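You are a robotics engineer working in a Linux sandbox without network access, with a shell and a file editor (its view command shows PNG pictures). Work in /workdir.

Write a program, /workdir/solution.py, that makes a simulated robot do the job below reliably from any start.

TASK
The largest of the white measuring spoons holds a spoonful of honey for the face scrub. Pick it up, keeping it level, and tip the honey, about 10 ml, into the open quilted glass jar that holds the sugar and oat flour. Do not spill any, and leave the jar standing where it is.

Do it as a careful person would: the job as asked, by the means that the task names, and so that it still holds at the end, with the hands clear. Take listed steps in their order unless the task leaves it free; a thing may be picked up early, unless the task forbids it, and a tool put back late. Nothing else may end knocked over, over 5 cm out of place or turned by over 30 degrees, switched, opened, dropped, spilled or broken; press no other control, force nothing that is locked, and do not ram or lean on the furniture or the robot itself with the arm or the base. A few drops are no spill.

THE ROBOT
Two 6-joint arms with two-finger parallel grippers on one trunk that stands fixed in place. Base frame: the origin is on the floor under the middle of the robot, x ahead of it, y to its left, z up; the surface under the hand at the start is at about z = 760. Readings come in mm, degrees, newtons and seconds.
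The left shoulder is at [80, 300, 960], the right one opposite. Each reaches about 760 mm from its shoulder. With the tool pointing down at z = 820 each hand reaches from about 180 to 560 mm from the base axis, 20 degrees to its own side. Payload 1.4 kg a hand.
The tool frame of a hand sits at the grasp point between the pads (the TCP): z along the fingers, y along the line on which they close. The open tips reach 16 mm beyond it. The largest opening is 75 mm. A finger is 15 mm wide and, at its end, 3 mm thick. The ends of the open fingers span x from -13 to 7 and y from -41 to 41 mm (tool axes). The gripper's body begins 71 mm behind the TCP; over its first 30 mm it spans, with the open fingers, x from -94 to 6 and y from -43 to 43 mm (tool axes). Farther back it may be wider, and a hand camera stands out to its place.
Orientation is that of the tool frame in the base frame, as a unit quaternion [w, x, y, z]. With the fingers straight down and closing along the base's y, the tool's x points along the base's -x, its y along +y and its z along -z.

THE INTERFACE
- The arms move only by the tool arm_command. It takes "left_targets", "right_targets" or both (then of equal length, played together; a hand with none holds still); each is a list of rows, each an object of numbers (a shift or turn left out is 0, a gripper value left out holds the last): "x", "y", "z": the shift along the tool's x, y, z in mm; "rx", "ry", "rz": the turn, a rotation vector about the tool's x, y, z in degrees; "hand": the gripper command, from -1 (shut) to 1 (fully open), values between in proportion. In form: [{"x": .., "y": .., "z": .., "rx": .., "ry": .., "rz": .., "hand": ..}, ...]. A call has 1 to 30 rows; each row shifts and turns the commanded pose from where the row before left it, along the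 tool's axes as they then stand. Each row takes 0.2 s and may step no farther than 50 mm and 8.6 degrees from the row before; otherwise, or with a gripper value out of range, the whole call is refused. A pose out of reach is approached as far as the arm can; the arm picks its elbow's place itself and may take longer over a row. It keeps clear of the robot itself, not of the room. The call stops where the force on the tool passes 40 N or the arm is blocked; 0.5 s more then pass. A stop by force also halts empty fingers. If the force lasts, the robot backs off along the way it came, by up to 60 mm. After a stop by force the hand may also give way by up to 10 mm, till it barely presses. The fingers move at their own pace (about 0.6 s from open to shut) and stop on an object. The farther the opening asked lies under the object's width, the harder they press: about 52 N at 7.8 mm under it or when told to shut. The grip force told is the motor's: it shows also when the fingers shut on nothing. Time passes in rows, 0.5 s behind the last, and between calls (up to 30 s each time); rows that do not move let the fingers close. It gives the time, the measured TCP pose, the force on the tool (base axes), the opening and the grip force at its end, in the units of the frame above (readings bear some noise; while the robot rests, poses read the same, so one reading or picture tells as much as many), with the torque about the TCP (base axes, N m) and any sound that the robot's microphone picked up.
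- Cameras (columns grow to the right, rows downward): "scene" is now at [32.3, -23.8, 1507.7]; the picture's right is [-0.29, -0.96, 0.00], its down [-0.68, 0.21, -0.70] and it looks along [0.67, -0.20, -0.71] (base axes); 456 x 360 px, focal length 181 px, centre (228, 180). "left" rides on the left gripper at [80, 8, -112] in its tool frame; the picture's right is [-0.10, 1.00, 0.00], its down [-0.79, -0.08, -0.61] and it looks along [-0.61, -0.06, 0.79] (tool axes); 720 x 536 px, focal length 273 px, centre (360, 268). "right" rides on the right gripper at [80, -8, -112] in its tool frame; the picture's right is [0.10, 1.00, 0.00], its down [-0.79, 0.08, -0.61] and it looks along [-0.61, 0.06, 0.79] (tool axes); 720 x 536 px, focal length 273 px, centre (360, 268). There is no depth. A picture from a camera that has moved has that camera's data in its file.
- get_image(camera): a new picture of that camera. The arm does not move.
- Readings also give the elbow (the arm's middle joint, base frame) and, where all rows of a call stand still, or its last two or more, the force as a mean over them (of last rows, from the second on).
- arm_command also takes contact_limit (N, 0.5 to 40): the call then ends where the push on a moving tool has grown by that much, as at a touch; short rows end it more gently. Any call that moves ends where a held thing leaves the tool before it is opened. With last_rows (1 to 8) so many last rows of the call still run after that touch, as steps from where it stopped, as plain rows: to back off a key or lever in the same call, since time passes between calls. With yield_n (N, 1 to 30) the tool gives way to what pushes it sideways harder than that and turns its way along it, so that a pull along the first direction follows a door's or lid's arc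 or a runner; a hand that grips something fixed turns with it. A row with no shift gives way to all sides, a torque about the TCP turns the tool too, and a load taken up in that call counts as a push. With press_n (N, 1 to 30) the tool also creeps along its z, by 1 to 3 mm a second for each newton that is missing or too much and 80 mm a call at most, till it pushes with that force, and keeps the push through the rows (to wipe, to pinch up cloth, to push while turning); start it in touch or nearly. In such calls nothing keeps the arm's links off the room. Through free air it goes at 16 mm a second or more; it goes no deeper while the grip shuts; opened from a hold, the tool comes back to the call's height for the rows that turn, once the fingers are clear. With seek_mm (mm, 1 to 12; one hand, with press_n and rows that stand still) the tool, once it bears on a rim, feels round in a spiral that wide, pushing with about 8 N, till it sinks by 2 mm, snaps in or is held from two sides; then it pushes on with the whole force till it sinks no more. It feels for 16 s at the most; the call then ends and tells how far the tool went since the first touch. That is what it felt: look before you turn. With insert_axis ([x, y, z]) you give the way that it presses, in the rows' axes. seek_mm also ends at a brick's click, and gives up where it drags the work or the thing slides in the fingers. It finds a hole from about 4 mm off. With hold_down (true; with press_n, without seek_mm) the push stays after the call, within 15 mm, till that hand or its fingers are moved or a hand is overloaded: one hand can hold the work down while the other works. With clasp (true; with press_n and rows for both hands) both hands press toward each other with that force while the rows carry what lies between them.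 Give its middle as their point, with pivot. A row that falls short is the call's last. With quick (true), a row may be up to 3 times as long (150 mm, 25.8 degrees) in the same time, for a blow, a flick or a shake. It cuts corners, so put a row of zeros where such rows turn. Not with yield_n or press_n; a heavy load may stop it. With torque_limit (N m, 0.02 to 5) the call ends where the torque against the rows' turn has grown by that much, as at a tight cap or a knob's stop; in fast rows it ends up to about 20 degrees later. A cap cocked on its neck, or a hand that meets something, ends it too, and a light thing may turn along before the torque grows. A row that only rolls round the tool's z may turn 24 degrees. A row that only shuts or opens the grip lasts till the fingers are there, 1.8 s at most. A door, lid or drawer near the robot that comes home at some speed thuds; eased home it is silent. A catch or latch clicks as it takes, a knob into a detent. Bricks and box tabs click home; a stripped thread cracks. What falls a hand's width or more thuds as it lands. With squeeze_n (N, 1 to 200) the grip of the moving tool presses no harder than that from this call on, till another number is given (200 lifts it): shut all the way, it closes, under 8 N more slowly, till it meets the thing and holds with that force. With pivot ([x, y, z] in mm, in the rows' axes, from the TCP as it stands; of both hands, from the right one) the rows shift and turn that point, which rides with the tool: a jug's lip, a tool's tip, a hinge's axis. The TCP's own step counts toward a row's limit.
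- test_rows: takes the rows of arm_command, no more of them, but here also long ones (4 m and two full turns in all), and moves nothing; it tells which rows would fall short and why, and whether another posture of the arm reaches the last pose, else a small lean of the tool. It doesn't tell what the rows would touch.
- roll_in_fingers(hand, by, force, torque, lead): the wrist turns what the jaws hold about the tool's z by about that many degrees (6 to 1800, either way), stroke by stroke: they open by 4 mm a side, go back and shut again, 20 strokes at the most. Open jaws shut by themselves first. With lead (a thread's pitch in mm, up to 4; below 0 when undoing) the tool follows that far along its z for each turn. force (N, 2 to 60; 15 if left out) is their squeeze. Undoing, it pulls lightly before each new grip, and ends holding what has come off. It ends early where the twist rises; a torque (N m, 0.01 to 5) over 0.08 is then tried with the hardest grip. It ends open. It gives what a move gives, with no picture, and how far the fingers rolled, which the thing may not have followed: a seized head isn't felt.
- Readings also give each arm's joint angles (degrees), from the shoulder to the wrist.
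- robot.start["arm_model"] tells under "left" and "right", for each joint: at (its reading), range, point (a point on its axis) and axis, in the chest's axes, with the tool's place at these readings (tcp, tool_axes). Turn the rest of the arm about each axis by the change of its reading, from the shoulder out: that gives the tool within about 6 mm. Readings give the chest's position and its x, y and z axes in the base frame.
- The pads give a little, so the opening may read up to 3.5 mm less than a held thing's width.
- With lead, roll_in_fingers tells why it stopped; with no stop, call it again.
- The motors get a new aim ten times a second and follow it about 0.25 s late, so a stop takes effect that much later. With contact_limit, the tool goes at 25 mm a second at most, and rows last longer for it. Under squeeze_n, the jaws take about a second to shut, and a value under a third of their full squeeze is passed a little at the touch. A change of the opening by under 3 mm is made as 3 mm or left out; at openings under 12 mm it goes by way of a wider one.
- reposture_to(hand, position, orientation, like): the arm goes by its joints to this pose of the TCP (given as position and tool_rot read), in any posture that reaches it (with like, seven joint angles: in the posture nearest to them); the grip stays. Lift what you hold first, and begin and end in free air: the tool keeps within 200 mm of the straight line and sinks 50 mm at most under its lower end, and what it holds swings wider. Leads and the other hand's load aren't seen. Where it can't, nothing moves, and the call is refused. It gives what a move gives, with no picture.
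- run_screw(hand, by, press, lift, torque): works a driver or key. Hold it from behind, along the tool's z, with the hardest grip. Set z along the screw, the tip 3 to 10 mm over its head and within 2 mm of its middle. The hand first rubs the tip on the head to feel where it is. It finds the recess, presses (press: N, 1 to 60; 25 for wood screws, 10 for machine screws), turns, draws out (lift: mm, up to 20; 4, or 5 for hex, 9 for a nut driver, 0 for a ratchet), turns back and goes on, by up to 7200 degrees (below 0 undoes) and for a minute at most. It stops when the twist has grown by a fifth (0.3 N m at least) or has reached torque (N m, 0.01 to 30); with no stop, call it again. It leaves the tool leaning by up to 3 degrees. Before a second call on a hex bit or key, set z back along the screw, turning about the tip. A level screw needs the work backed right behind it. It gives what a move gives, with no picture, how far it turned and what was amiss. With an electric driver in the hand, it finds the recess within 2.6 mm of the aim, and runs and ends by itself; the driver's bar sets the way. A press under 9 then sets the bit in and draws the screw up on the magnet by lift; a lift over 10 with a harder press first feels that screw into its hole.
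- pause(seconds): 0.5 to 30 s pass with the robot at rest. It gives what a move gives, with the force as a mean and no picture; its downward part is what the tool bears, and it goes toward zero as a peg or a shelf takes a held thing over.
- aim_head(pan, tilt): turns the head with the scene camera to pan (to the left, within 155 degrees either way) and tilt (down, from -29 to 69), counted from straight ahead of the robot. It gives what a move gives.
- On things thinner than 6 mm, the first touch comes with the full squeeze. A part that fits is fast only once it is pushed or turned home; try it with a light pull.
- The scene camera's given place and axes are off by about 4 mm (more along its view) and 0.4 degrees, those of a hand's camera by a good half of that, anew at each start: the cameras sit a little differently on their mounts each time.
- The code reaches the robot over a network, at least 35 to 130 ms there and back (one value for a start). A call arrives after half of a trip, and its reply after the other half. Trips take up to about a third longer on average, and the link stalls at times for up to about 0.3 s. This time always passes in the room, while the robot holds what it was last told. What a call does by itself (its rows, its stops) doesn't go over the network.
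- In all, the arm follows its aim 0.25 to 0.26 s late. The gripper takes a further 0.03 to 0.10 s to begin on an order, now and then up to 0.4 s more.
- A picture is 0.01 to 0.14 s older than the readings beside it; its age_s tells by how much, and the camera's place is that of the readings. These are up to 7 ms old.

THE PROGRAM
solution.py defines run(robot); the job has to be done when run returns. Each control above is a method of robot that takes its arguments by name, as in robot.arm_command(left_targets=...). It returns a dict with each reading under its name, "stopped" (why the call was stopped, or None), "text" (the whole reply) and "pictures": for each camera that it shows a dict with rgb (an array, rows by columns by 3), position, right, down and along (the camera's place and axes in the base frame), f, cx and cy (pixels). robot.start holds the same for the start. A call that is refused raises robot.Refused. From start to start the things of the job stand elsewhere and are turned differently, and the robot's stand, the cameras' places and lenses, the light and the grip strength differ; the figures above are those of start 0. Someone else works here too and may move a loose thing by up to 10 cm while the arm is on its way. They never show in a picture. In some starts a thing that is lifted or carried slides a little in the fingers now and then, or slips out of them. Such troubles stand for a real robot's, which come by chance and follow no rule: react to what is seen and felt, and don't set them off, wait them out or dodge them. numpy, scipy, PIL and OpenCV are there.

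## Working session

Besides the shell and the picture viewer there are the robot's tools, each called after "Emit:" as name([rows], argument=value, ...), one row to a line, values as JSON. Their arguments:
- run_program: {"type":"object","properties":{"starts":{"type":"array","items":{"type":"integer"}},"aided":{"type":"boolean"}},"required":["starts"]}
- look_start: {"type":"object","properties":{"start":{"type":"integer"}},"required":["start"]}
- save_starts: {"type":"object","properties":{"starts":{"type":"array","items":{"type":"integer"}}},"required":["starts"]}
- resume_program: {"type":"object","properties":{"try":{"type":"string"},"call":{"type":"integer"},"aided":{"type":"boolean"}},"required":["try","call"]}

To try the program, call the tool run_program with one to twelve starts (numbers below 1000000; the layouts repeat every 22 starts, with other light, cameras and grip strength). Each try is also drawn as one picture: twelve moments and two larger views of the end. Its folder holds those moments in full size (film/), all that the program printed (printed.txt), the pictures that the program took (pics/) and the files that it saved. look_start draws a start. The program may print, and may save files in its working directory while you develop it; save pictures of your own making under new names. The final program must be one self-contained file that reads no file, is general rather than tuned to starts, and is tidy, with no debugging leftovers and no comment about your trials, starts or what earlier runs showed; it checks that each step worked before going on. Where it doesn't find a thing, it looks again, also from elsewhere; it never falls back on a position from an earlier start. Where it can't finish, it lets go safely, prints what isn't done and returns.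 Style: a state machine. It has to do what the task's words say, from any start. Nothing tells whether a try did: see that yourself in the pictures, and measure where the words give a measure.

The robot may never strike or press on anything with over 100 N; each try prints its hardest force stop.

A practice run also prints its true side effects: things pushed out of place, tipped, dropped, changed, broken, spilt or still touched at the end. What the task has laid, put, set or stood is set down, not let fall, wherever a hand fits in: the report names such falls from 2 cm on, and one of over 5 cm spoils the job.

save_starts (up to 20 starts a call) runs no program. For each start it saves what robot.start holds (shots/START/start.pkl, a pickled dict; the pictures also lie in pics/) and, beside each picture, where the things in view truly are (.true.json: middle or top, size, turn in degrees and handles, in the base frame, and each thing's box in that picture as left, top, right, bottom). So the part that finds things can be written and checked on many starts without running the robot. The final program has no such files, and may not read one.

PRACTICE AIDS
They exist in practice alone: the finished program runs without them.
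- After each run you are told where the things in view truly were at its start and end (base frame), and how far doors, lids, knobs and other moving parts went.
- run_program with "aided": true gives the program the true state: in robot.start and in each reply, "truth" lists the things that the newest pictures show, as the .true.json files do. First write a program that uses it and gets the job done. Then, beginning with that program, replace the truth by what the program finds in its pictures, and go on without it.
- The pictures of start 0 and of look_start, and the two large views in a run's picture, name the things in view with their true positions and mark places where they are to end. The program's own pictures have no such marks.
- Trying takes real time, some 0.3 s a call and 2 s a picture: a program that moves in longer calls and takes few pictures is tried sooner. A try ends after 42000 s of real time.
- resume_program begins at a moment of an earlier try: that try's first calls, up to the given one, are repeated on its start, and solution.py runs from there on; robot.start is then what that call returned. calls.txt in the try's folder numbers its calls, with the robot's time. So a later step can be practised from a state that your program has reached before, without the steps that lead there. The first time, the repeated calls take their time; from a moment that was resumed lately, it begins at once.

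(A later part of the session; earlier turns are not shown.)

View /workdir/runs/009_start0/film.png

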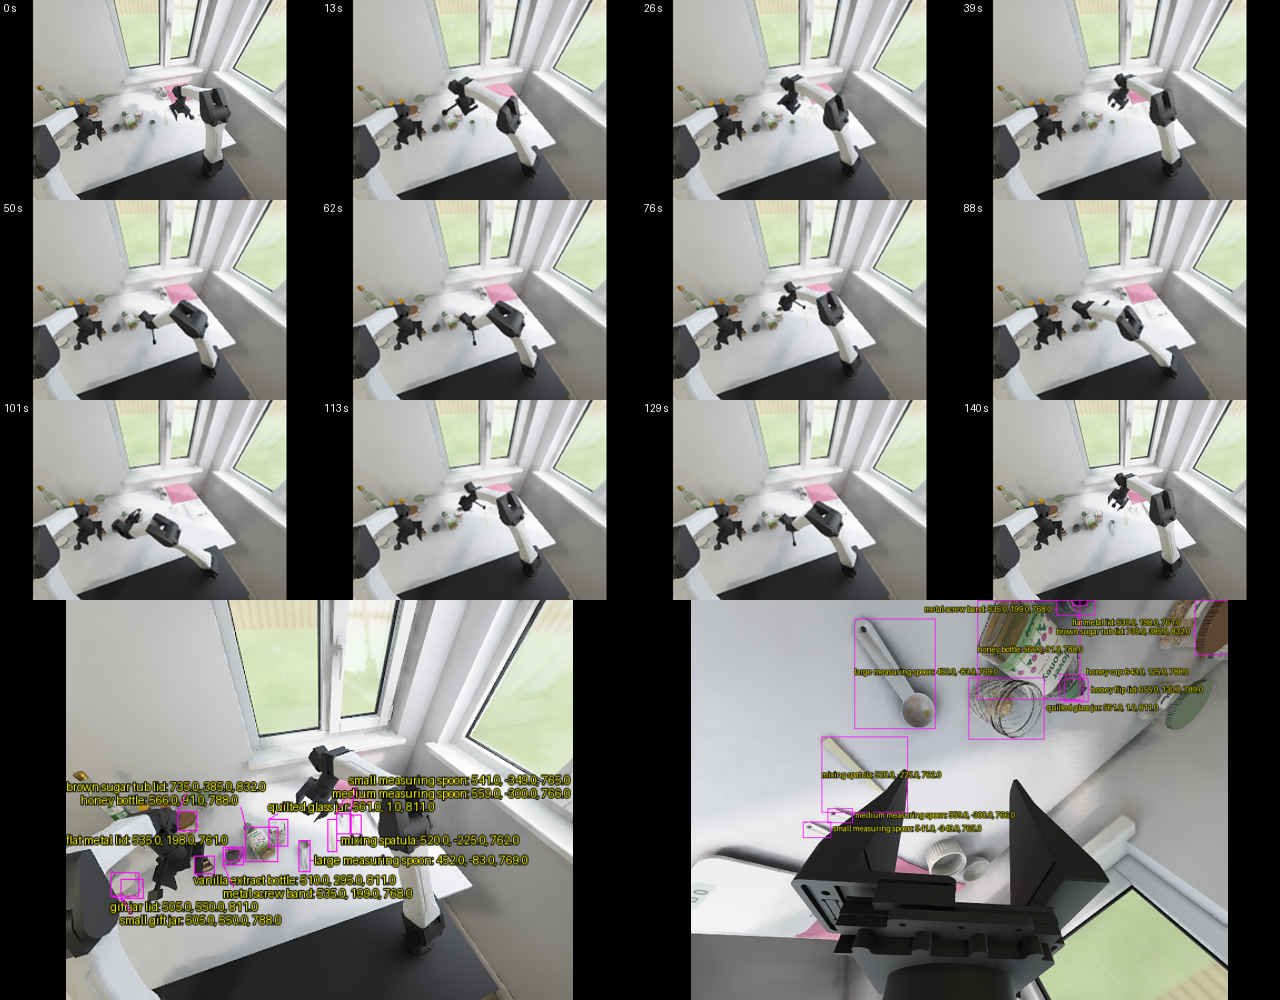

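```bash
cd /workdir && ls && cat build.sh && wc -l src/*.py && cat src/a_geometry.py src/b_arm.py
```

```text
ba.py
ba2.py
build.sh
dev.py
ed.py
errfit.py
exp.py
geo.py
kin.py
lay.py
mont.py
pics
pourmap.py
reach.py
runs
shots
sol.py
solution.py
src
start0
sweep.py
t1.py
t10.py
t2.py
t3.py
t4.py
t5.py
t6.py
t7.py
t8.py
t9.py
util.py
v
cd /workdir; cat src/[a-y]_*.py > sol.py
cat src/[a-z]_*.py > solution.py
  159 src/a_geometry.py
   70 src/b_arm.py
  189 src/c_vision.py
   87 src/d_belief.py
  243 src/e_plan.py
  301 src/f_job.py
   46 src/z_dev.py
 1095 total
"""Tip the honey from the large measuring spoon into the quilted jar.

The right hand does the job and finds everything with its own camera.  Lengths
are in mm, angles in degrees, and poses are 4 x 4 matrices in the base frame.
"""
import cv2
import numpy as np
from scipy import ndimage
from scipy.spatial.transform import Rotation

# --------------------------------------------------------------------------
# Poses
# --------------------------------------------------------------------------
X, Y, Z = np.eye(3)


def shift(vector):
    """The pose, or the stack of poses, that shifts by the given vectors."""
    vector = np.asarray(vector, float)
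    pose = np.tile(np.eye(4), vector.shape[:-1] + (1, 1))
    pose[..., :3, 3] = vector
    return pose


def turn(axis, angle=1.0):
    """The pose, or the stack of poses, that turns about an axis."""
    vector = np.asarray(angle, float)[..., None] * axis
    pose = shift(np.zeros_like(vector))
    matrix = Rotation.from_rotvec(vector.reshape(-1, 3), degrees=True).as_matrix()
    pose[..., :3, :3] = matrix.reshape(vector.shape + (3,))
    return pose


def nudge(step):
    """The pose for six numbers: a shift and a rotation vector."""
    return shift(step[..., :3]) @ turn(step[..., 3:])


def step_between(start, end):
    """The six numbers that lead from one pose to another, in the first one's axes."""
    change = np.linalg.inv(start) @ end
    angles = Rotation.from_matrix(change[..., :3, :3]).as_rotvec(degrees=True)
    return np.concatenate([change[..., :3, 3], angles], -1)


def apply(pose, points):
    """Points (n x 3) of a pose's frame, in the frame that the pose is given in."""
    return points @ pose[..., :3, :3].swapaxes(-1, -2) + pose[..., None, :3, 3]


def place(pose):
    return pose[..., :3, 3]


def length(vector):
    return np.linalg.norm(vector, axis=-1)


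def bearing(vector):
    return np.degrees(np.arctan2(vector[..., 1], vector[..., 0]))


def spoke(angle):
    """Level unit vectors with the given bearings."""
    angle = np.radians(angle)
    return np.stack([np.cos(angle), np.sin(angle), np.zeros_like(angle)], -1)


def wrap(angle):
    return (angle + 180) % 360 - 180


def grid(*values):
    """All combinations of the given values, as flat arrays."""
    return [axis.ravel() for axis in np.meshgrid(*values, indexing="ij")]


# --------------------------------------------------------------------------
# The things of the job
# --------------------------------------------------------------------------
TABLE_Z = 760.0

# The spoon's frame lies in the middle of its rim, x pointing away from the handle.
BOWL_RADIUS = 23.2
BOWL_INSIDE = 21.5
BOWL_HEIGHT = 17.8

JAR_RADIUS = 33.0
JAR_HEIGHT = 101.3
JAR_NECK = 83.6         # height of the dark ring under the thread
JAR_SUGAR = 50.0        # height of the heap of brown sugar


def resting(x, y, yaw):
    """The pose of the spoon where it lies on the table."""
    spot = np.stack(np.broadcast_arrays(x, y, TABLE_Z + BOWL_HEIGHT), -1)
    return shift(spot) @ turn(Z, yaw)


def on_handle(points):
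    """Points in the plane of the rim, lowered onto the sloping handle."""
    return points + 0.166 * (points[..., :1] + 18.7) * Z


# --------------------------------------------------------------------------
# The arm's build
# --------------------------------------------------------------------------
BASE = np.array([60.0, -300.0, 960.0])
SHOULDER = 20.0
UPPER_ARM = 264.0
FOREARM = np.array([245.0, 0.0, 60.0])
WRIST = 74.0
TOOL = np.array([44.0, 0.0, 166.3])     # from the wrist to the TCP, tool axes
FULL_GAP = 75.0


def forward(joints):
    """The tool's pose for the six joint angles."""
    q = np.moveaxis(joints, -1, 0)
    return (shift(BASE) @ turn(Z, q[0]) @ shift(SHOULDER * X)
            @ turn(Y, q[1]) @ shift(UPPER_ARM * Z)
            @ turn(Y, q[2] - 90) @ shift(FOREARM)
            @ turn(Y, q[3] + 90) @ shift(WRIST * Z)
            @ turn(X, q[4] - 90) @ turn(Z, q[5]) @ shift(TOOL))


def inverse(tool):
    """The joint angles for tool poses, and the slack that is left to the arm's limits."""
    across, along = tool[..., :3, 0], tool[..., :3, 2]
    wrist = place(tool @ shift(-TOOL)) - BASE
    swing = bearing(wrist)
    outward, sideways = spoke(swing), spoke(swing + 90)
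    pitch = np.arctan2((along * outward).sum(-1), along[..., 2]) % (2 * np.pi)
    out = length(wrist[..., :2]) - SHOULDER - WRIST * np.sin(pitch)
    up = wrist[..., 2] - WRIST * np.cos(pitch)
    span, forearm = np.hypot(out, up), length(FOREARM)
    bend = np.arccos(np.clip((span ** 2 - UPPER_ARM ** 2 - forearm ** 2)
                             / (2 * UPPER_ARM * forearm), -1, 0.975))
    shoulder = np.arctan2(out, up) - np.arctan2(forearm * np.sin(bend),
                                                UPPER_ARM + forearm * np.cos(bend))
    elbow = bend + np.arctan2(FOREARM[2], FOREARM[0])
    sway = np.arccos(np.clip((along * sideways).sum(-1), -1, 1))
    unrolled = outward * np.cos(pitch)[..., None] - Z * np.sin(pitch)[..., None]
    roll = np.arctan2((across * np.cross(along, unrolled)).sum(-1), (across * unrolled).sum(-1))
    q = [swing, *np.degrees([shoulder, elbow, pitch - shoulder - elbow, sway, roll])]
    slack = np.minimum.reduce([(UPPER_ARM + forearm - span) / 2, 165 - q[2], 86 - abs(q[3]),
                               78 - abs(q[4] - 90), 116 - abs(q[5])])
    return np.stack(q, -1), slack


def slack(tool):
    return inverse(tool)[1]


def leaning(heading, lean):
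    """The fingers pointing down, then raised by `lean` toward `heading`; camera below them."""
    return turn(Z, heading) @ turn(Y, 180 - np.asarray(lean, float))


# --------------------------------------------------------------------------
# Moving the arm
# --------------------------------------------------------------------------
FRICTION = np.array([0.15, 0.5, 0.4, 0.25, 0.3, 0.2])   # how far each joint trails its aim
ROWS_PER_CALL = 30


class Blocked(Exception):
    """A move was cut short."""


def eased(count):
    """`count` shares of a way, with a soft start and a soft end."""
    return (1 - np.cos(np.linspace(0, np.pi, count + 1)[1:])) / 2


def rows_for(distance, angle, pace):
    """How many eased rows a way takes at `pace` mm a row at the most."""
    return int(np.pi / 2 * max(distance / pace, angle / min(pace / 2, 5.5))) + 2


def straight(start, end, pace):
    """Poses on the straight way from one pose to another."""
    step = step_between(start, end)
    shares = eased(rows_for(length(step[:3]), length(step[3:]), pace))
    return start @ nudge(shares[:, None] * step)


class Arm:
    """The right arm, in terms of its own readings."""

    def __init__(self, robot):
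        self.robot = robot
        self._read(robot.start)
        self.aim = self.joints

    def _read(self, reply):
        quaternion = np.roll(reply["right_tool_rot"], -1)
        attitude = turn(Rotation.from_quat(quaternion).as_rotvec(degrees=True))
        self.joints = inverse(shift(reply["right_position"]) @ attitude)[0]
        self.gap = reply["right_finger_gap"]

    def _play(self, rows, **limits):
        reply = self.robot.arm_command(right_targets=rows, **limits)
        self._read(reply)
        if reply["stopped"] or "out of reach" in reply["text"]:
            self.aim = self.joints
            raise Blocked(reply["stopped"] or "out of reach")

    def follow(self, path):
        """Take the joints through the given readings, aiming ahead by their friction."""
        for first in range(0, len(path), ROWS_PER_CALL):
            lead = np.clip(self.aim - self.joints, -3 * FRICTION, 3 * FRICTION)
            last, rows = self.joints, []
            for joints in path[first:first + ROWS_PER_CALL]:
                lead = np.clip(lead + 5 * (joints - last),
                               np.minimum(lead, -FRICTION), np.maximum(lead, FRICTION))
                step = step_between(forward(self.aim), forward(joints + lead))
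                rows.append(dict(zip(("x", "y", "z", "rx", "ry", "rz"), step.tolist())))
                last, self.aim = joints, joints + lead
            self._play(rows)

    def wait(self, seconds):
        self._play([{"x": 0.0}] * round(5 * seconds))

    def fingers(self, gap, squeeze=200):
        """Open or close the fingers to a gap."""
        self._play([{"hand": 2 * gap / FULL_GAP - 1}] * 2, squeeze_n=squeeze)
```

```bash
cd /workdir && cat src/c_vision.py src/d_belief.py
```

```text
# --------------------------------------------------------------------------
# What the things look like
# --------------------------------------------------------------------------
EDGE, LINE = 0, 1


class Outline:
    """Points on a thing, each with a tangent, where a picture shows an edge or a dark line.

    An edge is brighter on the right of its tangent than on the left.
    """

    def __init__(self, kind, *strokes):
        self.kind = kind
        self.points = np.vstack([(stroke[1:] + stroke[:-1]) / 2 for stroke in strokes])
        tangents = np.vstack([np.diff(stroke, axis=0) for stroke in strokes])
        self.ahead = self.points + tangents / length(tangents)[:, None]


def circle(middle, radius, count, start=0, end=360):
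    return middle + radius * spoke(np.linspace(start, end, count + 1))


def finger_outline(gap):
    """The outline of both fingertips, as the hand's camera sees them."""
    corners = np.array([[-30, 0.6, -12], [-5, 0.5, 16], [4, 0.6, 16], [4, 3, 16], [5, 8.7, -12]])
    corners = corners + gap / 2 * Y
    stroke = np.stack([np.interp([0, 0.25, 0.5, 0.75, 1, 2, 3, 3.25, 3.5, 3.75, 4],
                                 np.arange(5), column) for column in corners.T], -1)
    return Outline(EDGE, stroke[::-1], stroke * [1, -1, 1])


HONEY_EDGE = circle(0, BOWL_INSIDE, 24)
HANDLE_EDGE = on_handle(np.vstack([np.linspace([-26, -10.2, 0], [-92, -11, 0], 10),
                                   circle(-99.3 * X, 11, 5, 270, 90),
                                   np.linspace([-92, 11, 0], [-26, 10.2, 0], 10)]))
HOLE_EDGE = on_handle(circle(-101.7 * X, 2.6, 10))
HONEY = Outline(EDGE, HONEY_EDGE)
HANDLE = Outline(EDGE, HANDLE_EDGE, HOLE_EDGE)
SPOON = Outline(EDGE, HONEY_EDGE, HANDLE_EDGE, HOLE_EDGE)
JAR = Outline(LINE, circle(JAR_HEIGHT * Z, 31.7, 36), circle(JAR_NECK * Z, JAR_RADIUS, 36))

FINGER_HULL = np.array([[4, 0, 16], [-5, 0, 16], [4, 3, 16], [-70, 0, -62], [7, 0, -72],
                        [7, 24, -58], [7, 24, -72]])
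PALM_HULL = np.array([[x, y, z] for x, y, z in zip(*grid([-95, 8], [-44, 44], [-62, -95]))])


class Picture:
    """A picture from the hand's camera, with the joint readings that belong to it."""

    def __init__(self, shot, joints, gap):
        self.joints, self.gap = joints, gap
        self.focal, self.centre = shot["f"], np.array([shot["cx"], shot["cy"]]) - 0.5
        rgb = shot["rgb"].astype(np.float32)
        table = np.median(rgb[:len(rgb) // 3].reshape(-1, 3), axis=0)
        red, green, blue = cv2.split(cv2.GaussianBlur(rgb / table, (0, 0), 1.0))
        yellow = np.minimum(red, green)
        self.amber = (yellow - blue) / (yellow + blue + 0.1)
        self.grey = (red + green + blue) / 3
        down, right = np.gradient(self.grey - cv2.GaussianBlur(self.grey, (0, 0), 3.0))
        self.slopes = np.dstack([right, down])
        self.bends = np.dstack([np.gradient(right, axis=1), *np.gradient(down)[::-1]])
        self.open = np.ones_like(self.grey)

    def pixels(self, points):
        """Where points, given in the camera's frame, show."""
        return points[..., :2] / np.maximum(points[..., 2:], 1.0) * self.focal + self.centre

    def cover(self, points):
        """The part of the picture that the hull of these points covers, and a little more."""
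        hull = cv2.convexHull(self.pixels(points).round().astype(np.int32))
        mask = cv2.fillConvexPoly(np.zeros(self.grey.shape, np.uint8), hull, 1)
        return cv2.polylines(mask, [hull], True, 1, 15) > 0

    def things(self):
        """The part of the picture that shows something other than bare table."""
        busy = (length(self.slopes) > 0.013) | (self.grey < 0.45) | (abs(self.amber) > 0.06)
        disc = cv2.getStructuringElement(cv2.MORPH_ELLIPSE, (19, 19))
        return cv2.morphologyEx(busy.astype(np.uint8), cv2.MORPH_CLOSE, disc) > 0

    def honey_share(self, spoon):
        """The share of the middle of the spoon's mouth that looks amber."""
        pixels = self.pixels(apply(spoon, place(shifts(9, 3))))
        return (self.sample(self.amber, pixels) > 0.07).mean()

    @staticmethod
    def sample(layer, pixels):
        """A layer's values at any number of pixels; zero outside the picture."""
        flat = pixels.reshape(-1, 2).astype(np.float32)
        sheet = np.resize(flat, (len(flat) // 1024 + 1, 1024, 2))
        values = cv2.remap(layer, sheet, None, cv2.INTER_LINEAR).reshape(-1, *layer.shape[2:])
        return values[:len(flat)].reshape(pixels.shape[:-1] + layer.shape[2:])

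    def trace(self, outline, poses):
        """The pixels of an outline at poses in the camera's frame, and its normals there."""
        pixels = self.pixels(apply(poses, outline.points))
        tangents = self.pixels(apply(poses, outline.ahead)) - pixels
        return pixels, tangents[..., ::-1] * [-1, 1] / (length(tangents)[..., None] + 1e-9)

    def contrast(self, kind, pixels, normals):
        """How strong an edge or line is across the normals, and how clean (-1 to 1)."""
        if kind == EDGE:
            slopes = self.sample(self.slopes, pixels)
            strength, whole = (slopes * normals).sum(-1), length(slopes)
        else:
            bends = self.sample(self.bends, pixels) * [1, 2, 1]
            strength = (bends * normals[..., [0, 0, 1]] * normals[..., [0, 1, 1]]).sum(-1)
            whole = length(bends * [1, 0.5 ** 0.5, 1])
        return strength, (strength / np.hypot(whole, 0.005)) ** 3

    def best(self, outline, camera, poses):
        """Of many poses, the one where the outline fits best, and how well (0 to 1)."""
        poses = poses.reshape(-1, 4, 4)
        pixels, normals = self.trace(outline, np.linalg.inv(camera) @ poses)
        shown = self.sample(self.open, pixels)
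        fits = (np.maximum(self.contrast(outline.kind, pixels, normals)[1], -0.2) * shown).sum(-1)
        scores = fits / np.maximum(shown.sum(-1), 0.8 * len(outline.points))
        return poses[scores.argmax()], scores.max()

    def measure(self, outline, pose, reach, masked=True):
        """Where the outline truly runs, within `reach` pixels of where the pose puts it."""
        pixels, normals = self.trace(outline, pose)
        offsets = np.arange(-reach, reach + 0.1, 0.25)
        probes = pixels + offsets[:, None, None] * normals
        strength, clean = self.contrast(outline.kind, probes, normals)
        strength = ndimage.gaussian_filter1d(strength, 2, axis=0, mode="nearest")
        peak = strength.argmax(0), np.arange(len(pixels))
        found = (clean[peak] > 0.5) & (abs(offsets[peak[0]]) < reach)
        if masked:
            found &= self.sample(self.open, probes[peak]) > 0.99
        return probes[peak], normals * found[:, None]


def shifts(reach, step):
    """Level shifts on a square grid."""
    x, y = grid(*[np.arange(-reach, reach + step / 2, step)] * 2)
    return shift(np.stack([x, y, 0 * x], -1))


def along_sight(camera, pose, shares):
    """The pose moved along the line of sight by shares of its distance."""
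    return shift(np.outer(shares, place(pose) - place(camera))) @ pose


def amber_spots(picture, camera, height):
    """The places at a height over the table that show a round amber patch, best first."""
    x, y = np.meshgrid(np.arange(150, 1000, 3.0), np.arange(-650, 450, 3.0))
    points = np.dstack([x, y, np.full_like(x, TABLE_Z + height)])
    pixels = picture.pixels(apply(np.linalg.inv(camera), points))
    amber = picture.sample(np.clip(picture.amber, 0, 0.15) * picture.open, pixels)
    patch = cv2.GaussianBlur(amber, (0, 0), 3) - cv2.GaussianBlur(amber, (0, 0), 7)
    sight = place(camera) - points
    near = length(sight) < np.minimum(650, 3 * sight[..., 2])
    peaks = (patch == ndimage.maximum_filter(patch, 11)) & (patch > 0.01) & near
    return points[peaks][np.argsort(-patch[peaks])[:10]]


def find_spoon(picture, camera):
    """The spoon with the honey where it lies on the table: its pose and a score."""
    finds = [(None, 0.0)]
    for x, y, _ in amber_spots(picture, camera, BOWL_HEIGHT):
        pose, score = picture.best(HONEY, camera, shifts(9, 1.5) @ resting(x, y, 0))
        if score < 0.4:
            continue
        turned = resting(*place(pose)[:2], np.arange(0, 360, 1.5))
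        pose, score = picture.best(SPOON, camera, shifts(1, 1)[:, None] @ turned)
        for span in (1.0, 0.3):
            nearer = along_sight(camera, pose, np.linspace(-0.08, 0.08, 13) * span)
            poses = nearer[:, None] @ turn(Z, np.linspace(-2, 2, 7) * span)
            pose, score = picture.best(SPOON, camera, shifts(span, span)[:, None, None] @ poses)
        if picture.honey_share(np.linalg.inv(camera) @ pose) > 0.5:
            finds.append((pose, min(picture.best(part, camera, pose)[1]
                                    for part in (HONEY, HANDLE))))
    return max(finds, key=lambda find: find[1])


def find_jar(picture, camera):
    """The open jar with the heap of sugar in it: the pose of its foot and a score."""
    finds = [(None, 0.0)]
    for spot in amber_spots(picture, camera, JAR_SUGAR):
        mouth = shift(spot + (JAR_HEIGHT - JAR_SUGAR) * Z)
        for reach, step, span in ((18, 2, 0.04), (3, 0.75, 0.04), (1, 0.5, 0.015)):
            nearer = along_sight(camera, mouth, [-span, 0, span]) @ shift(-JAR_HEIGHT * Z)
            pose, score = picture.best(JAR, camera, shifts(reach, step)[:, None] @ nearer)
            mouth = pose @ shift(JAR_HEIGHT * Z)
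        finds.append((pose, score))
    return max(finds, key=lambda find: find[1])


# --------------------------------------------------------------------------
# What the robot believes: its own errors and the places of the things
# --------------------------------------------------------------------------
OFFSETS, MOUNT, WOBBLE = slice(0, 6), slice(6, 12), slice(12, 18)
SPOON_SPOT, JAR_SPOT = slice(18, 21), slice(21, 23)
DOUBT = np.array([0.5, 0.4, 0.7, 1.8, 1.8, 1.8,     # each joint's true angle less its reading
                  2.0, 2.0, 3.0, 0.3, 0.3, 0.3,     # the camera on its mount
                  0.3, 0.3, 0.6, 0.1, 0.1, 0.1,     # what differs from picture to picture
                  100, 100, 45,                     # the spoon's x, y and yaw
                  100, 100])                        # the jar's x and y


class Belief:
    """A Kalman filter that is fed with the outlines seen in the pictures."""

    def __init__(self, mount):
        self.mount = mount
        self.state = np.zeros(len(DOUBT))
        self.spread = np.diag(DOUBT ** 2)

    def forget(self, part, value=0):
        self.state[part] = value
        self.spread[part] = self.spread[:, part] = 0
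        self.spread[part, part] = np.diag(DOUBT[part] ** 2)

    def lens(self, state):
        """The camera's pose in the tool's frame."""
        return self.mount @ nudge(state[..., MOUNT] + state[..., WOBBLE])

    def camera(self, picture, state):
        return forward(picture.joints + state[..., OFFSETS]) @ self.lens(state)

    @staticmethod
    def spoon(state):
        return resting(*np.moveaxis(state[..., SPOON_SPOT], -1, 0))

    @staticmethod
    def jar(state):
        return shift(np.insert(state[..., JAR_SPOT], 2, TABLE_Z, -1))

    def fit(self, picture, outline, seen_pose, guess, reaches, masked=True):
        """The state that also explains this outline, its spread, and how surprising it is."""
        self.forget(WOBBLE)
        state, prior = self.state.copy(), np.linalg.inv(self.spread)
        probes = 1e-3 * np.eye(len(state) + 1, len(state), -1)
        for reach in reaches:
            pixels, normals = picture.measure(outline, guess, reach, masked)
            for tolerance in (100, 100, 2, 1, 0.7):
                expected = picture.pixels(apply(seen_pose(state + probes), outline.points))
                misses = ((expected - pixels) * normals).sum(-1)
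                slopes = (misses[1:] - misses[0]) / 1e-3
                weighted = slopes / (1 + (misses[0] / tolerance) ** 2)
                information = prior + weighted @ slopes.T
                pull = weighted @ misses[0] + prior @ (state - self.state)
                state = state - np.linalg.solve(information, pull)
            guess = seen_pose(state)
        change = state - self.state
        return state, np.linalg.inv(information), np.sqrt(change @ prior @ change)

    def see_fingers(self, picture):
        """Learn from the fingertips how the camera sits on its mount."""
        def seen_pose(state):
            return np.linalg.inv(self.lens(state))

        self.state, self.spread, _ = self.fit(picture, finger_outline(picture.gap), seen_pose,
                                              seen_pose(self.state), (10, 5, 2.5), masked=False)

    def see(self, picture, outline, pose_of, part, found):
        """Take in a thing found at a pose. Tell whether it is where it was believed to be."""
        def seen_pose(state):
            return np.linalg.inv(self.camera(picture, state)) @ pose_of(state)

        guess = np.linalg.inv(self.camera(picture, self.state)) @ found
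        step = step_between(pose_of(self.state), found)
        stayed = length(step[:3]) < 50 and length(step[3:]) < 15
        if stayed:
            state, spread, surprise = self.fit(picture, outline, seen_pose, guess, (2.5, 2))
            stayed = surprise < 5
            self.surprise = surprise  # DEV
        if not stayed:
            spot = [*place(found)[:2], bearing(found[:3, 0])]
            self.forget(part, spot[:part.stop - part.start])
            state, spread, _ = self.fit(picture, outline, seen_pose, guess, (2.5, 2))
        self.state, self.spread = state, spread
        return stayed
```

```bash
cd /workdir && cat src/e_plan.py
```

```text
# --------------------------------------------------------------------------
# Free room
# --------------------------------------------------------------------------
SAFE_Z = TABLE_Z + JAR_HEIGHT + 30      # the hand travels above this
HOVER = 130.0                           # and comes down to the table from this height
CAMERA = np.array([80.0, -8.0, -112.0])
SPOON_BODY = np.vstack([circle(0, BOWL_RADIUS, 12), circle(-BOWL_HEIGHT * Z, 12, 4),
                        HANDLE_EDGE[::2]])
JAR_BODY = np.vstack([circle(height * Z, JAR_RADIUS + 2, 16) for height in (0, JAR_HEIGHT)])


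def hand_body(gap):
    """Points all over the hand and its camera, in the tool's frame."""
    finger = np.array([[0, 2, 16], [6, 9, -12], [-30, 2, -12], [6, 17, -37], [-50, 2, -37],
                       [7, 27, -62], [-30, 27, -62]]) + gap / 2 * Y
    return np.vstack([finger, finger * [1, -1, 1],
                      np.transpose(grid([-98, -44, 8], [-44, 0, 44], [-62, -95])),
                      np.transpose(grid([-80, -10], [-30, 30], [-140, -195])),
                      np.transpose(grid([30, 55], [-8], [-122])),
                      np.transpose(grid([76, 100], [-26, 10], [-105, -130]))])


def lowest(tools):
    return apply(tools, hand_body(FULL_GAP))[..., 2].min(-1)


def raised(tools, height):
    """Poses on the way up from the table, which slants inward where the reach demands it."""
    joints, spare = inverse(shift(HOVER * Z) @ tools)
    inward = -spoke(joints[..., 0]) * np.clip(2.3 * (5 - spare), 0, 40)[..., None]
    return shift(height * (Z + inward / HOVER)) @ tools


class Room:
    """Where other things may stand: what no picture has shown to be free."""

    CELL = 6.0
    CORNER = np.array([130.0, -650.0, TABLE_Z + 3])
    SHAPE = (140, 170, 30)

    def __init__(self, views, belief):
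        cells = self.CORNER + self.CELL * np.moveaxis(np.indices(self.SHAPE), 0, -1)
        free, votes = np.zeros(self.SHAPE, bool), np.zeros(self.SHAPE, int)
        for picture, verdict in views:
            camera = belief.camera(picture, belief.state)
            seen = picture.sample(verdict, picture.pixels(apply(np.linalg.inv(camera), cells)))
            free |= seen < -0.5
            votes += seen > 0.5
        votes[..., 0] = 2
        taken = np.logical_and.accumulate(~free & (votes >= 2), axis=-1)
        bulky = ndimage.binary_opening(taken[..., 0], np.ones((6, 6)))
        bulky = ndimage.binary_dilation(bulky, iterations=2)      # narrow things lie flat
        taken &= cells[..., 2] < TABLE_Z + np.where(bulky, JAR_HEIGHT, 12)[..., None]
        self.distance = ndimage.distance_transform_edt(~taken) * self.CELL
        self.belief = belief

    def clearance(self, points):
        """The least distance from sets of points to the jar or any other thing."""
        offset = points - place(self.belief.jar(self.belief.state))
        from_jar = np.maximum(length(offset[..., :2]) - JAR_RADIUS, offset[..., 2] - JAR_HEIGHT)
        cells = np.moveaxis((points - self.CORNER) / self.CELL, -1, 0)
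        from_others = ndimage.map_coordinates(self.distance, cells, order=1, mode="nearest")
        return np.minimum(from_jar, from_others + 8).min(-1)    # the cells overstate things

    def margin(self, tools, gap):
        """Above zero where the hand can take these poses and stays clear of everything."""
        body = hand_body(gap)
        points = apply(tools, body)
        over_table = points[..., body[:, 2] < -30, 2].min(-1) - TABLE_Z
        return np.minimum(slack(tools) - 2, np.minimum(self.clearance(points), over_table) - 11)

    def landing_margin(self, tools, gap):
        """The same, for the whole way down to these poses."""
        return np.min([self.margin(raised(tools, height), gap)
                       for height in (0, 35, 70, HOVER)], axis=0)


# --------------------------------------------------------------------------
# Plans
# --------------------------------------------------------------------------
GAZE = np.array([-0.21, 0.0, 0.98])     # the middle of the view past the fingers, tool axes
TIP_CORNERS = np.transpose(grid([-5, 5], [-3, 3], [16]))
HANDLE_GAP = 46.0                       # the opening round the handle


def touching(attitude, height):
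    """A tool pose with the fingertips' middle over the origin and their end at a height.

    The height counts from the table; the pose is in the frame of a resting spoon.
    """
    middle = apply(attitude, np.array([[-2.0, 0, 8]]))[..., 0, :]
    depth = apply(attitude, TIP_CORNERS)[..., 2].min(-1)
    return shift(-middle * [1, 1, 0] + (height - BOWL_HEIGHT - depth)[..., None] * Z) @ attitude


# The wrist can tip the spoon right over only if the fingers lean toward the bowl.
HANDLE_GRIPS = shift(np.outer([-42, -42, -54], X)) @ touching(leaning(0, [42, 35, 45]), 3)


def viewpoint(points, heading, distance):
    """A tool pose from which the camera looks steeply down on the points, toward a heading."""
    swings, leans, sways, scales = grid(np.arange(-90, 91, 15), np.arange(-10, 56, 5),
                                        np.arange(-45, 46, 7.5), [0.85, 1, 1.2])
    attitudes = leaning(heading + swings, leans) @ turn(X, sways)
    tools = (shift(points.mean(0)) @ attitudes
             @ shift(-CAMERA - np.outer(distance * scales, GAZE)))
    sights = apply(np.linalg.inv(tools), points) - CAMERA
    off_middle = abs(np.degrees(np.arctan2(-sights[..., 0], sights[..., 2])) - 12).max(-1)
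    miss = np.degrees(length(attitudes[:, :3, :3] @ GAZE - (0.42 * spoke(heading) - 0.91 * Z)))
    cost = miss + abs(swings) / 6 + 40 * abs(scales - 1) + 3 * np.maximum(off_middle - 13, 0)
    cost += 100 * np.maximum(0, np.maximum(5 - slack(tools), SAFE_Z - lowest(tools)))
    return tools[cost.argmin()]


def pick_margins(room, spoons):
    """For each handle grip: above zero where a spoon that lies so can be taken with it."""
    return room.landing_margin(spoons[..., None, :, :] @ HANDLE_GRIPS, HANDLE_GAP)


def plan_pick(room, spoon):
    """The tool's pose in the spoon's frame for taking the handle."""
    margins = pick_margins(room, spoon)
    return HANDLE_GRIPS[np.minimum(margins, 5).argmax()] if margins.max() > 0 else None


def pushing(spoon, fingers, angles):
    """Tool poses with the fingertips on a circle round the bowl, at angles from the handle."""
    return shift(place(spoon) - 55 * spoke(bearing(spoon[:3, 0]) + angles)) @ fingers


def plan_turn(room, spoon):
    """How to swing the handle round the bowl with shut fingertips until it can be taken.

    Gives the fingers' pose for `pushing`, and the angles where they begin and end.
    """
    swings, leans, rolls = grid(np.arange(-60, 61, 7.5), [15, 30, 40, 48], np.arange(-100, 101, 20))
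    attitudes = leaning(bearing(place(spoon) - BASE) + swings, leans) @ turn(Z, rolls)
    fingers = touching(attitudes, 2)
    angles = np.arange(-220, 221, 5)
    picks = pick_margins(room, spoon @ turn(Z, angles)).max(-1)
    picks = ndimage.uniform_filter1d(np.minimum(picks, 14), 3)
    best, plan = -np.inf, None
    for angle, pick in zip(angles[picks > 2], picks[picks > 2]):
        swept = spoon @ turn(Z, np.linspace(angle, 0, 20, endpoint=False))
        spoon_margin = room.clearance(apply(swept, SPOON_BODY)).min() - 15
        if spoon_margin < 0:
            continue
        begin, end = -np.copysign(28, angle), angle - np.copysign(17, angle)
        tools = pushing(spoon, fingers, np.linspace(begin, end, 9)[:, None])
        margins = np.minimum(room.margin(tools, 0).min(0), spoon_margin)
        margins = np.minimum(margins, room.landing_margin(tools[[0, -1]], 0).min(0))
        merit = (np.minimum(margins, 8) + pick - abs(angle) / 10
                 - leans / 20 - abs(rolls) / 50 - abs(swings) / 50)
        merit[margins < 0] = -np.inf
        if merit.max() > best:
            best, plan = merit.max(), (fingers[merit.argmax()], begin, end)
    return plan


def plan_fetch(room, spoon):
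    """How to pinch the bowl and move the spoon to a roomier place within easy reach.

    Gives the tool's pose in the spoon's frame, and the spoon's new pose.
    """
    sides, skews, leans = grid([0, 180], [-30, -15, 0, 15, 30], [20, 35, 42, 47])
    grips = touching(leaning(sides + skews, leans), 4)
    usable = room.landing_margin(spoon @ grips, FULL_GAP) > 0
    x, y, angles = grid(*[np.arange(-200, 201, 25)] * 2, np.arange(-90, 91, 15))
    x, y, yaws = x + spoon[0, 3], y + spoon[1, 3], angles + bearing(spoon[:3, 0])
    goals = resting(x, y, yaws)
    outward = (place(goals) - BASE)[:, :2]
    steps = step_between(spoon, goals)
    merit = (np.minimum(room.clearance(place(goals)[:, None]), 130)
             + 100 * (pick_margins(room, goals)[:, 0] > 8)
             - 2 * np.maximum(length(outward) - 570, 0)
             - 0.3 * abs(wrap(yaws - bearing(outward))) - 0.1 * length(steps[:, :3]))
    better = merit > merit[length(steps).argmin()] + 10
    ways = spoon @ nudge(np.linspace(0.125, 1, 8)[:, None, None] * steps)
    better &= room.clearance(apply(ways, SPOON_BODY)).min(0) > 15
    best, plan = -np.inf, None
    for grip, skew in zip(grips[usable & better.any()], skews[usable]):
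        margins = np.minimum(room.margin(ways[:, better] @ grip, FULL_GAP).min(0),
                             room.landing_margin(goals[better] @ grip, FULL_GAP))
        total = np.where(margins > 0, merit[better] + 3 * np.minimum(margins, 8), -np.inf)
        if total.max() - abs(skew) > best:
            best, plan = total.max() - abs(skew), (grip, goals[better][total.argmax()])
    return plan


def pouring(jar, style, tilt):
    """The spoon's pose over the jar at a tilt.

    A style holds the bearing of the pouring lip on the bowl, the spoon's yaw while it is
    level, and how far it yaws for each degree of tilt.
    """
    lip, yaw, drift, tilt = np.broadcast_arrays(*style, tilt)
    ahead = np.interp(tilt, [0, 90], [8, 0])[..., None]
    above = np.interp(tilt, [0, 60], [40, 20])[..., None]
    return (shift(place(jar) + JAR_HEIGHT * Z) @ turn(Z, yaw + drift * tilt + lip)
            @ shift(ahead * X + above * Z) @ turn(Y, tilt)
            @ shift(-BOWL_RADIUS * X) @ turn(Z, -lip))


def plan_pour(room, jar, grip):
    """The style of pouring, and its last tilt, that suit the arm best with this grip."""
    outward = bearing(place(jar) - BASE)
    styles = np.array(grid(np.arange(-90, 91, 10), outward + np.arange(-90, 91, 5),
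                           np.linspace(-0.6, 0.6, 7)))
    for last_tilt in (120, 112, 105, 98, 90):
        tilts = np.linspace(0, last_tilt, 10)[:, None]
        reached = styles[:, slack(pouring(jar, styles, tilts) @ grip).min(0) > 3]
        if reached.size:
            tools = pouring(jar, reached, tilts) @ grip
            clearance = room.clearance(apply(tools, hand_body(20))).min(0)
            margins = np.minimum(slack(tools).min(0) - 3, clearance - 12)
            if margins.max() > 0:
                merit = (np.minimum(margins, 8) - 3 * abs(reached[2])
                         - abs(reached[0]) / 60 - abs(reached[1] - outward) / 60)
                return reached[:, np.where(margins > 0, merit, -np.inf).argmax()], last_tilt
    return None


def plan_jar_look(spoon, grip, jar, turn_number):
    """Where to hold the level spoon so that the camera sees the jar past the handle."""
    swings, backs, sides, heights = grid(np.arange(-75, 76, 15), [-10, 25, 60], [-90, 90], [70, 100])
    yaws = bearing(place(jar) - BASE) + swings
    poses = jar @ turn(Z, yaws) @ shift(np.stack([-backs, sides, JAR_HEIGHT + heights], -1))
    steps = step_between(spoon, poses)
    cost = length(steps[:, :3]) / 4 + length(steps[:, 3:]) / 2 + abs(swings) / 3 + backs - heights
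    cost += 100 * np.maximum(0, 5 - slack(poses @ grip))
    cost += 200 * (turn_number > 0) * (length(steps[:, 3:]) < 25)
    return poses[cost.argmin()]


def plan_put_down(room, near, grip):
    """The free place on the table for the spoon that is nearest to a given one."""
    x, y, angles = grid(*[np.arange(-180, 181, 20)] * 2, np.arange(-60, 61, 15))
    goals = resting(x + near[0, 3], y + near[1, 3], angles + bearing(near[:3, 0]))
    margins = np.minimum(room.landing_margin(goals @ grip, HANDLE_GAP),
                         room.clearance(apply(goals, SPOON_BODY)) - 15)
    return goals[(np.hypot(x, y) + abs(angles) - 30 * np.minimum(margins, 1)).argmin()]
```

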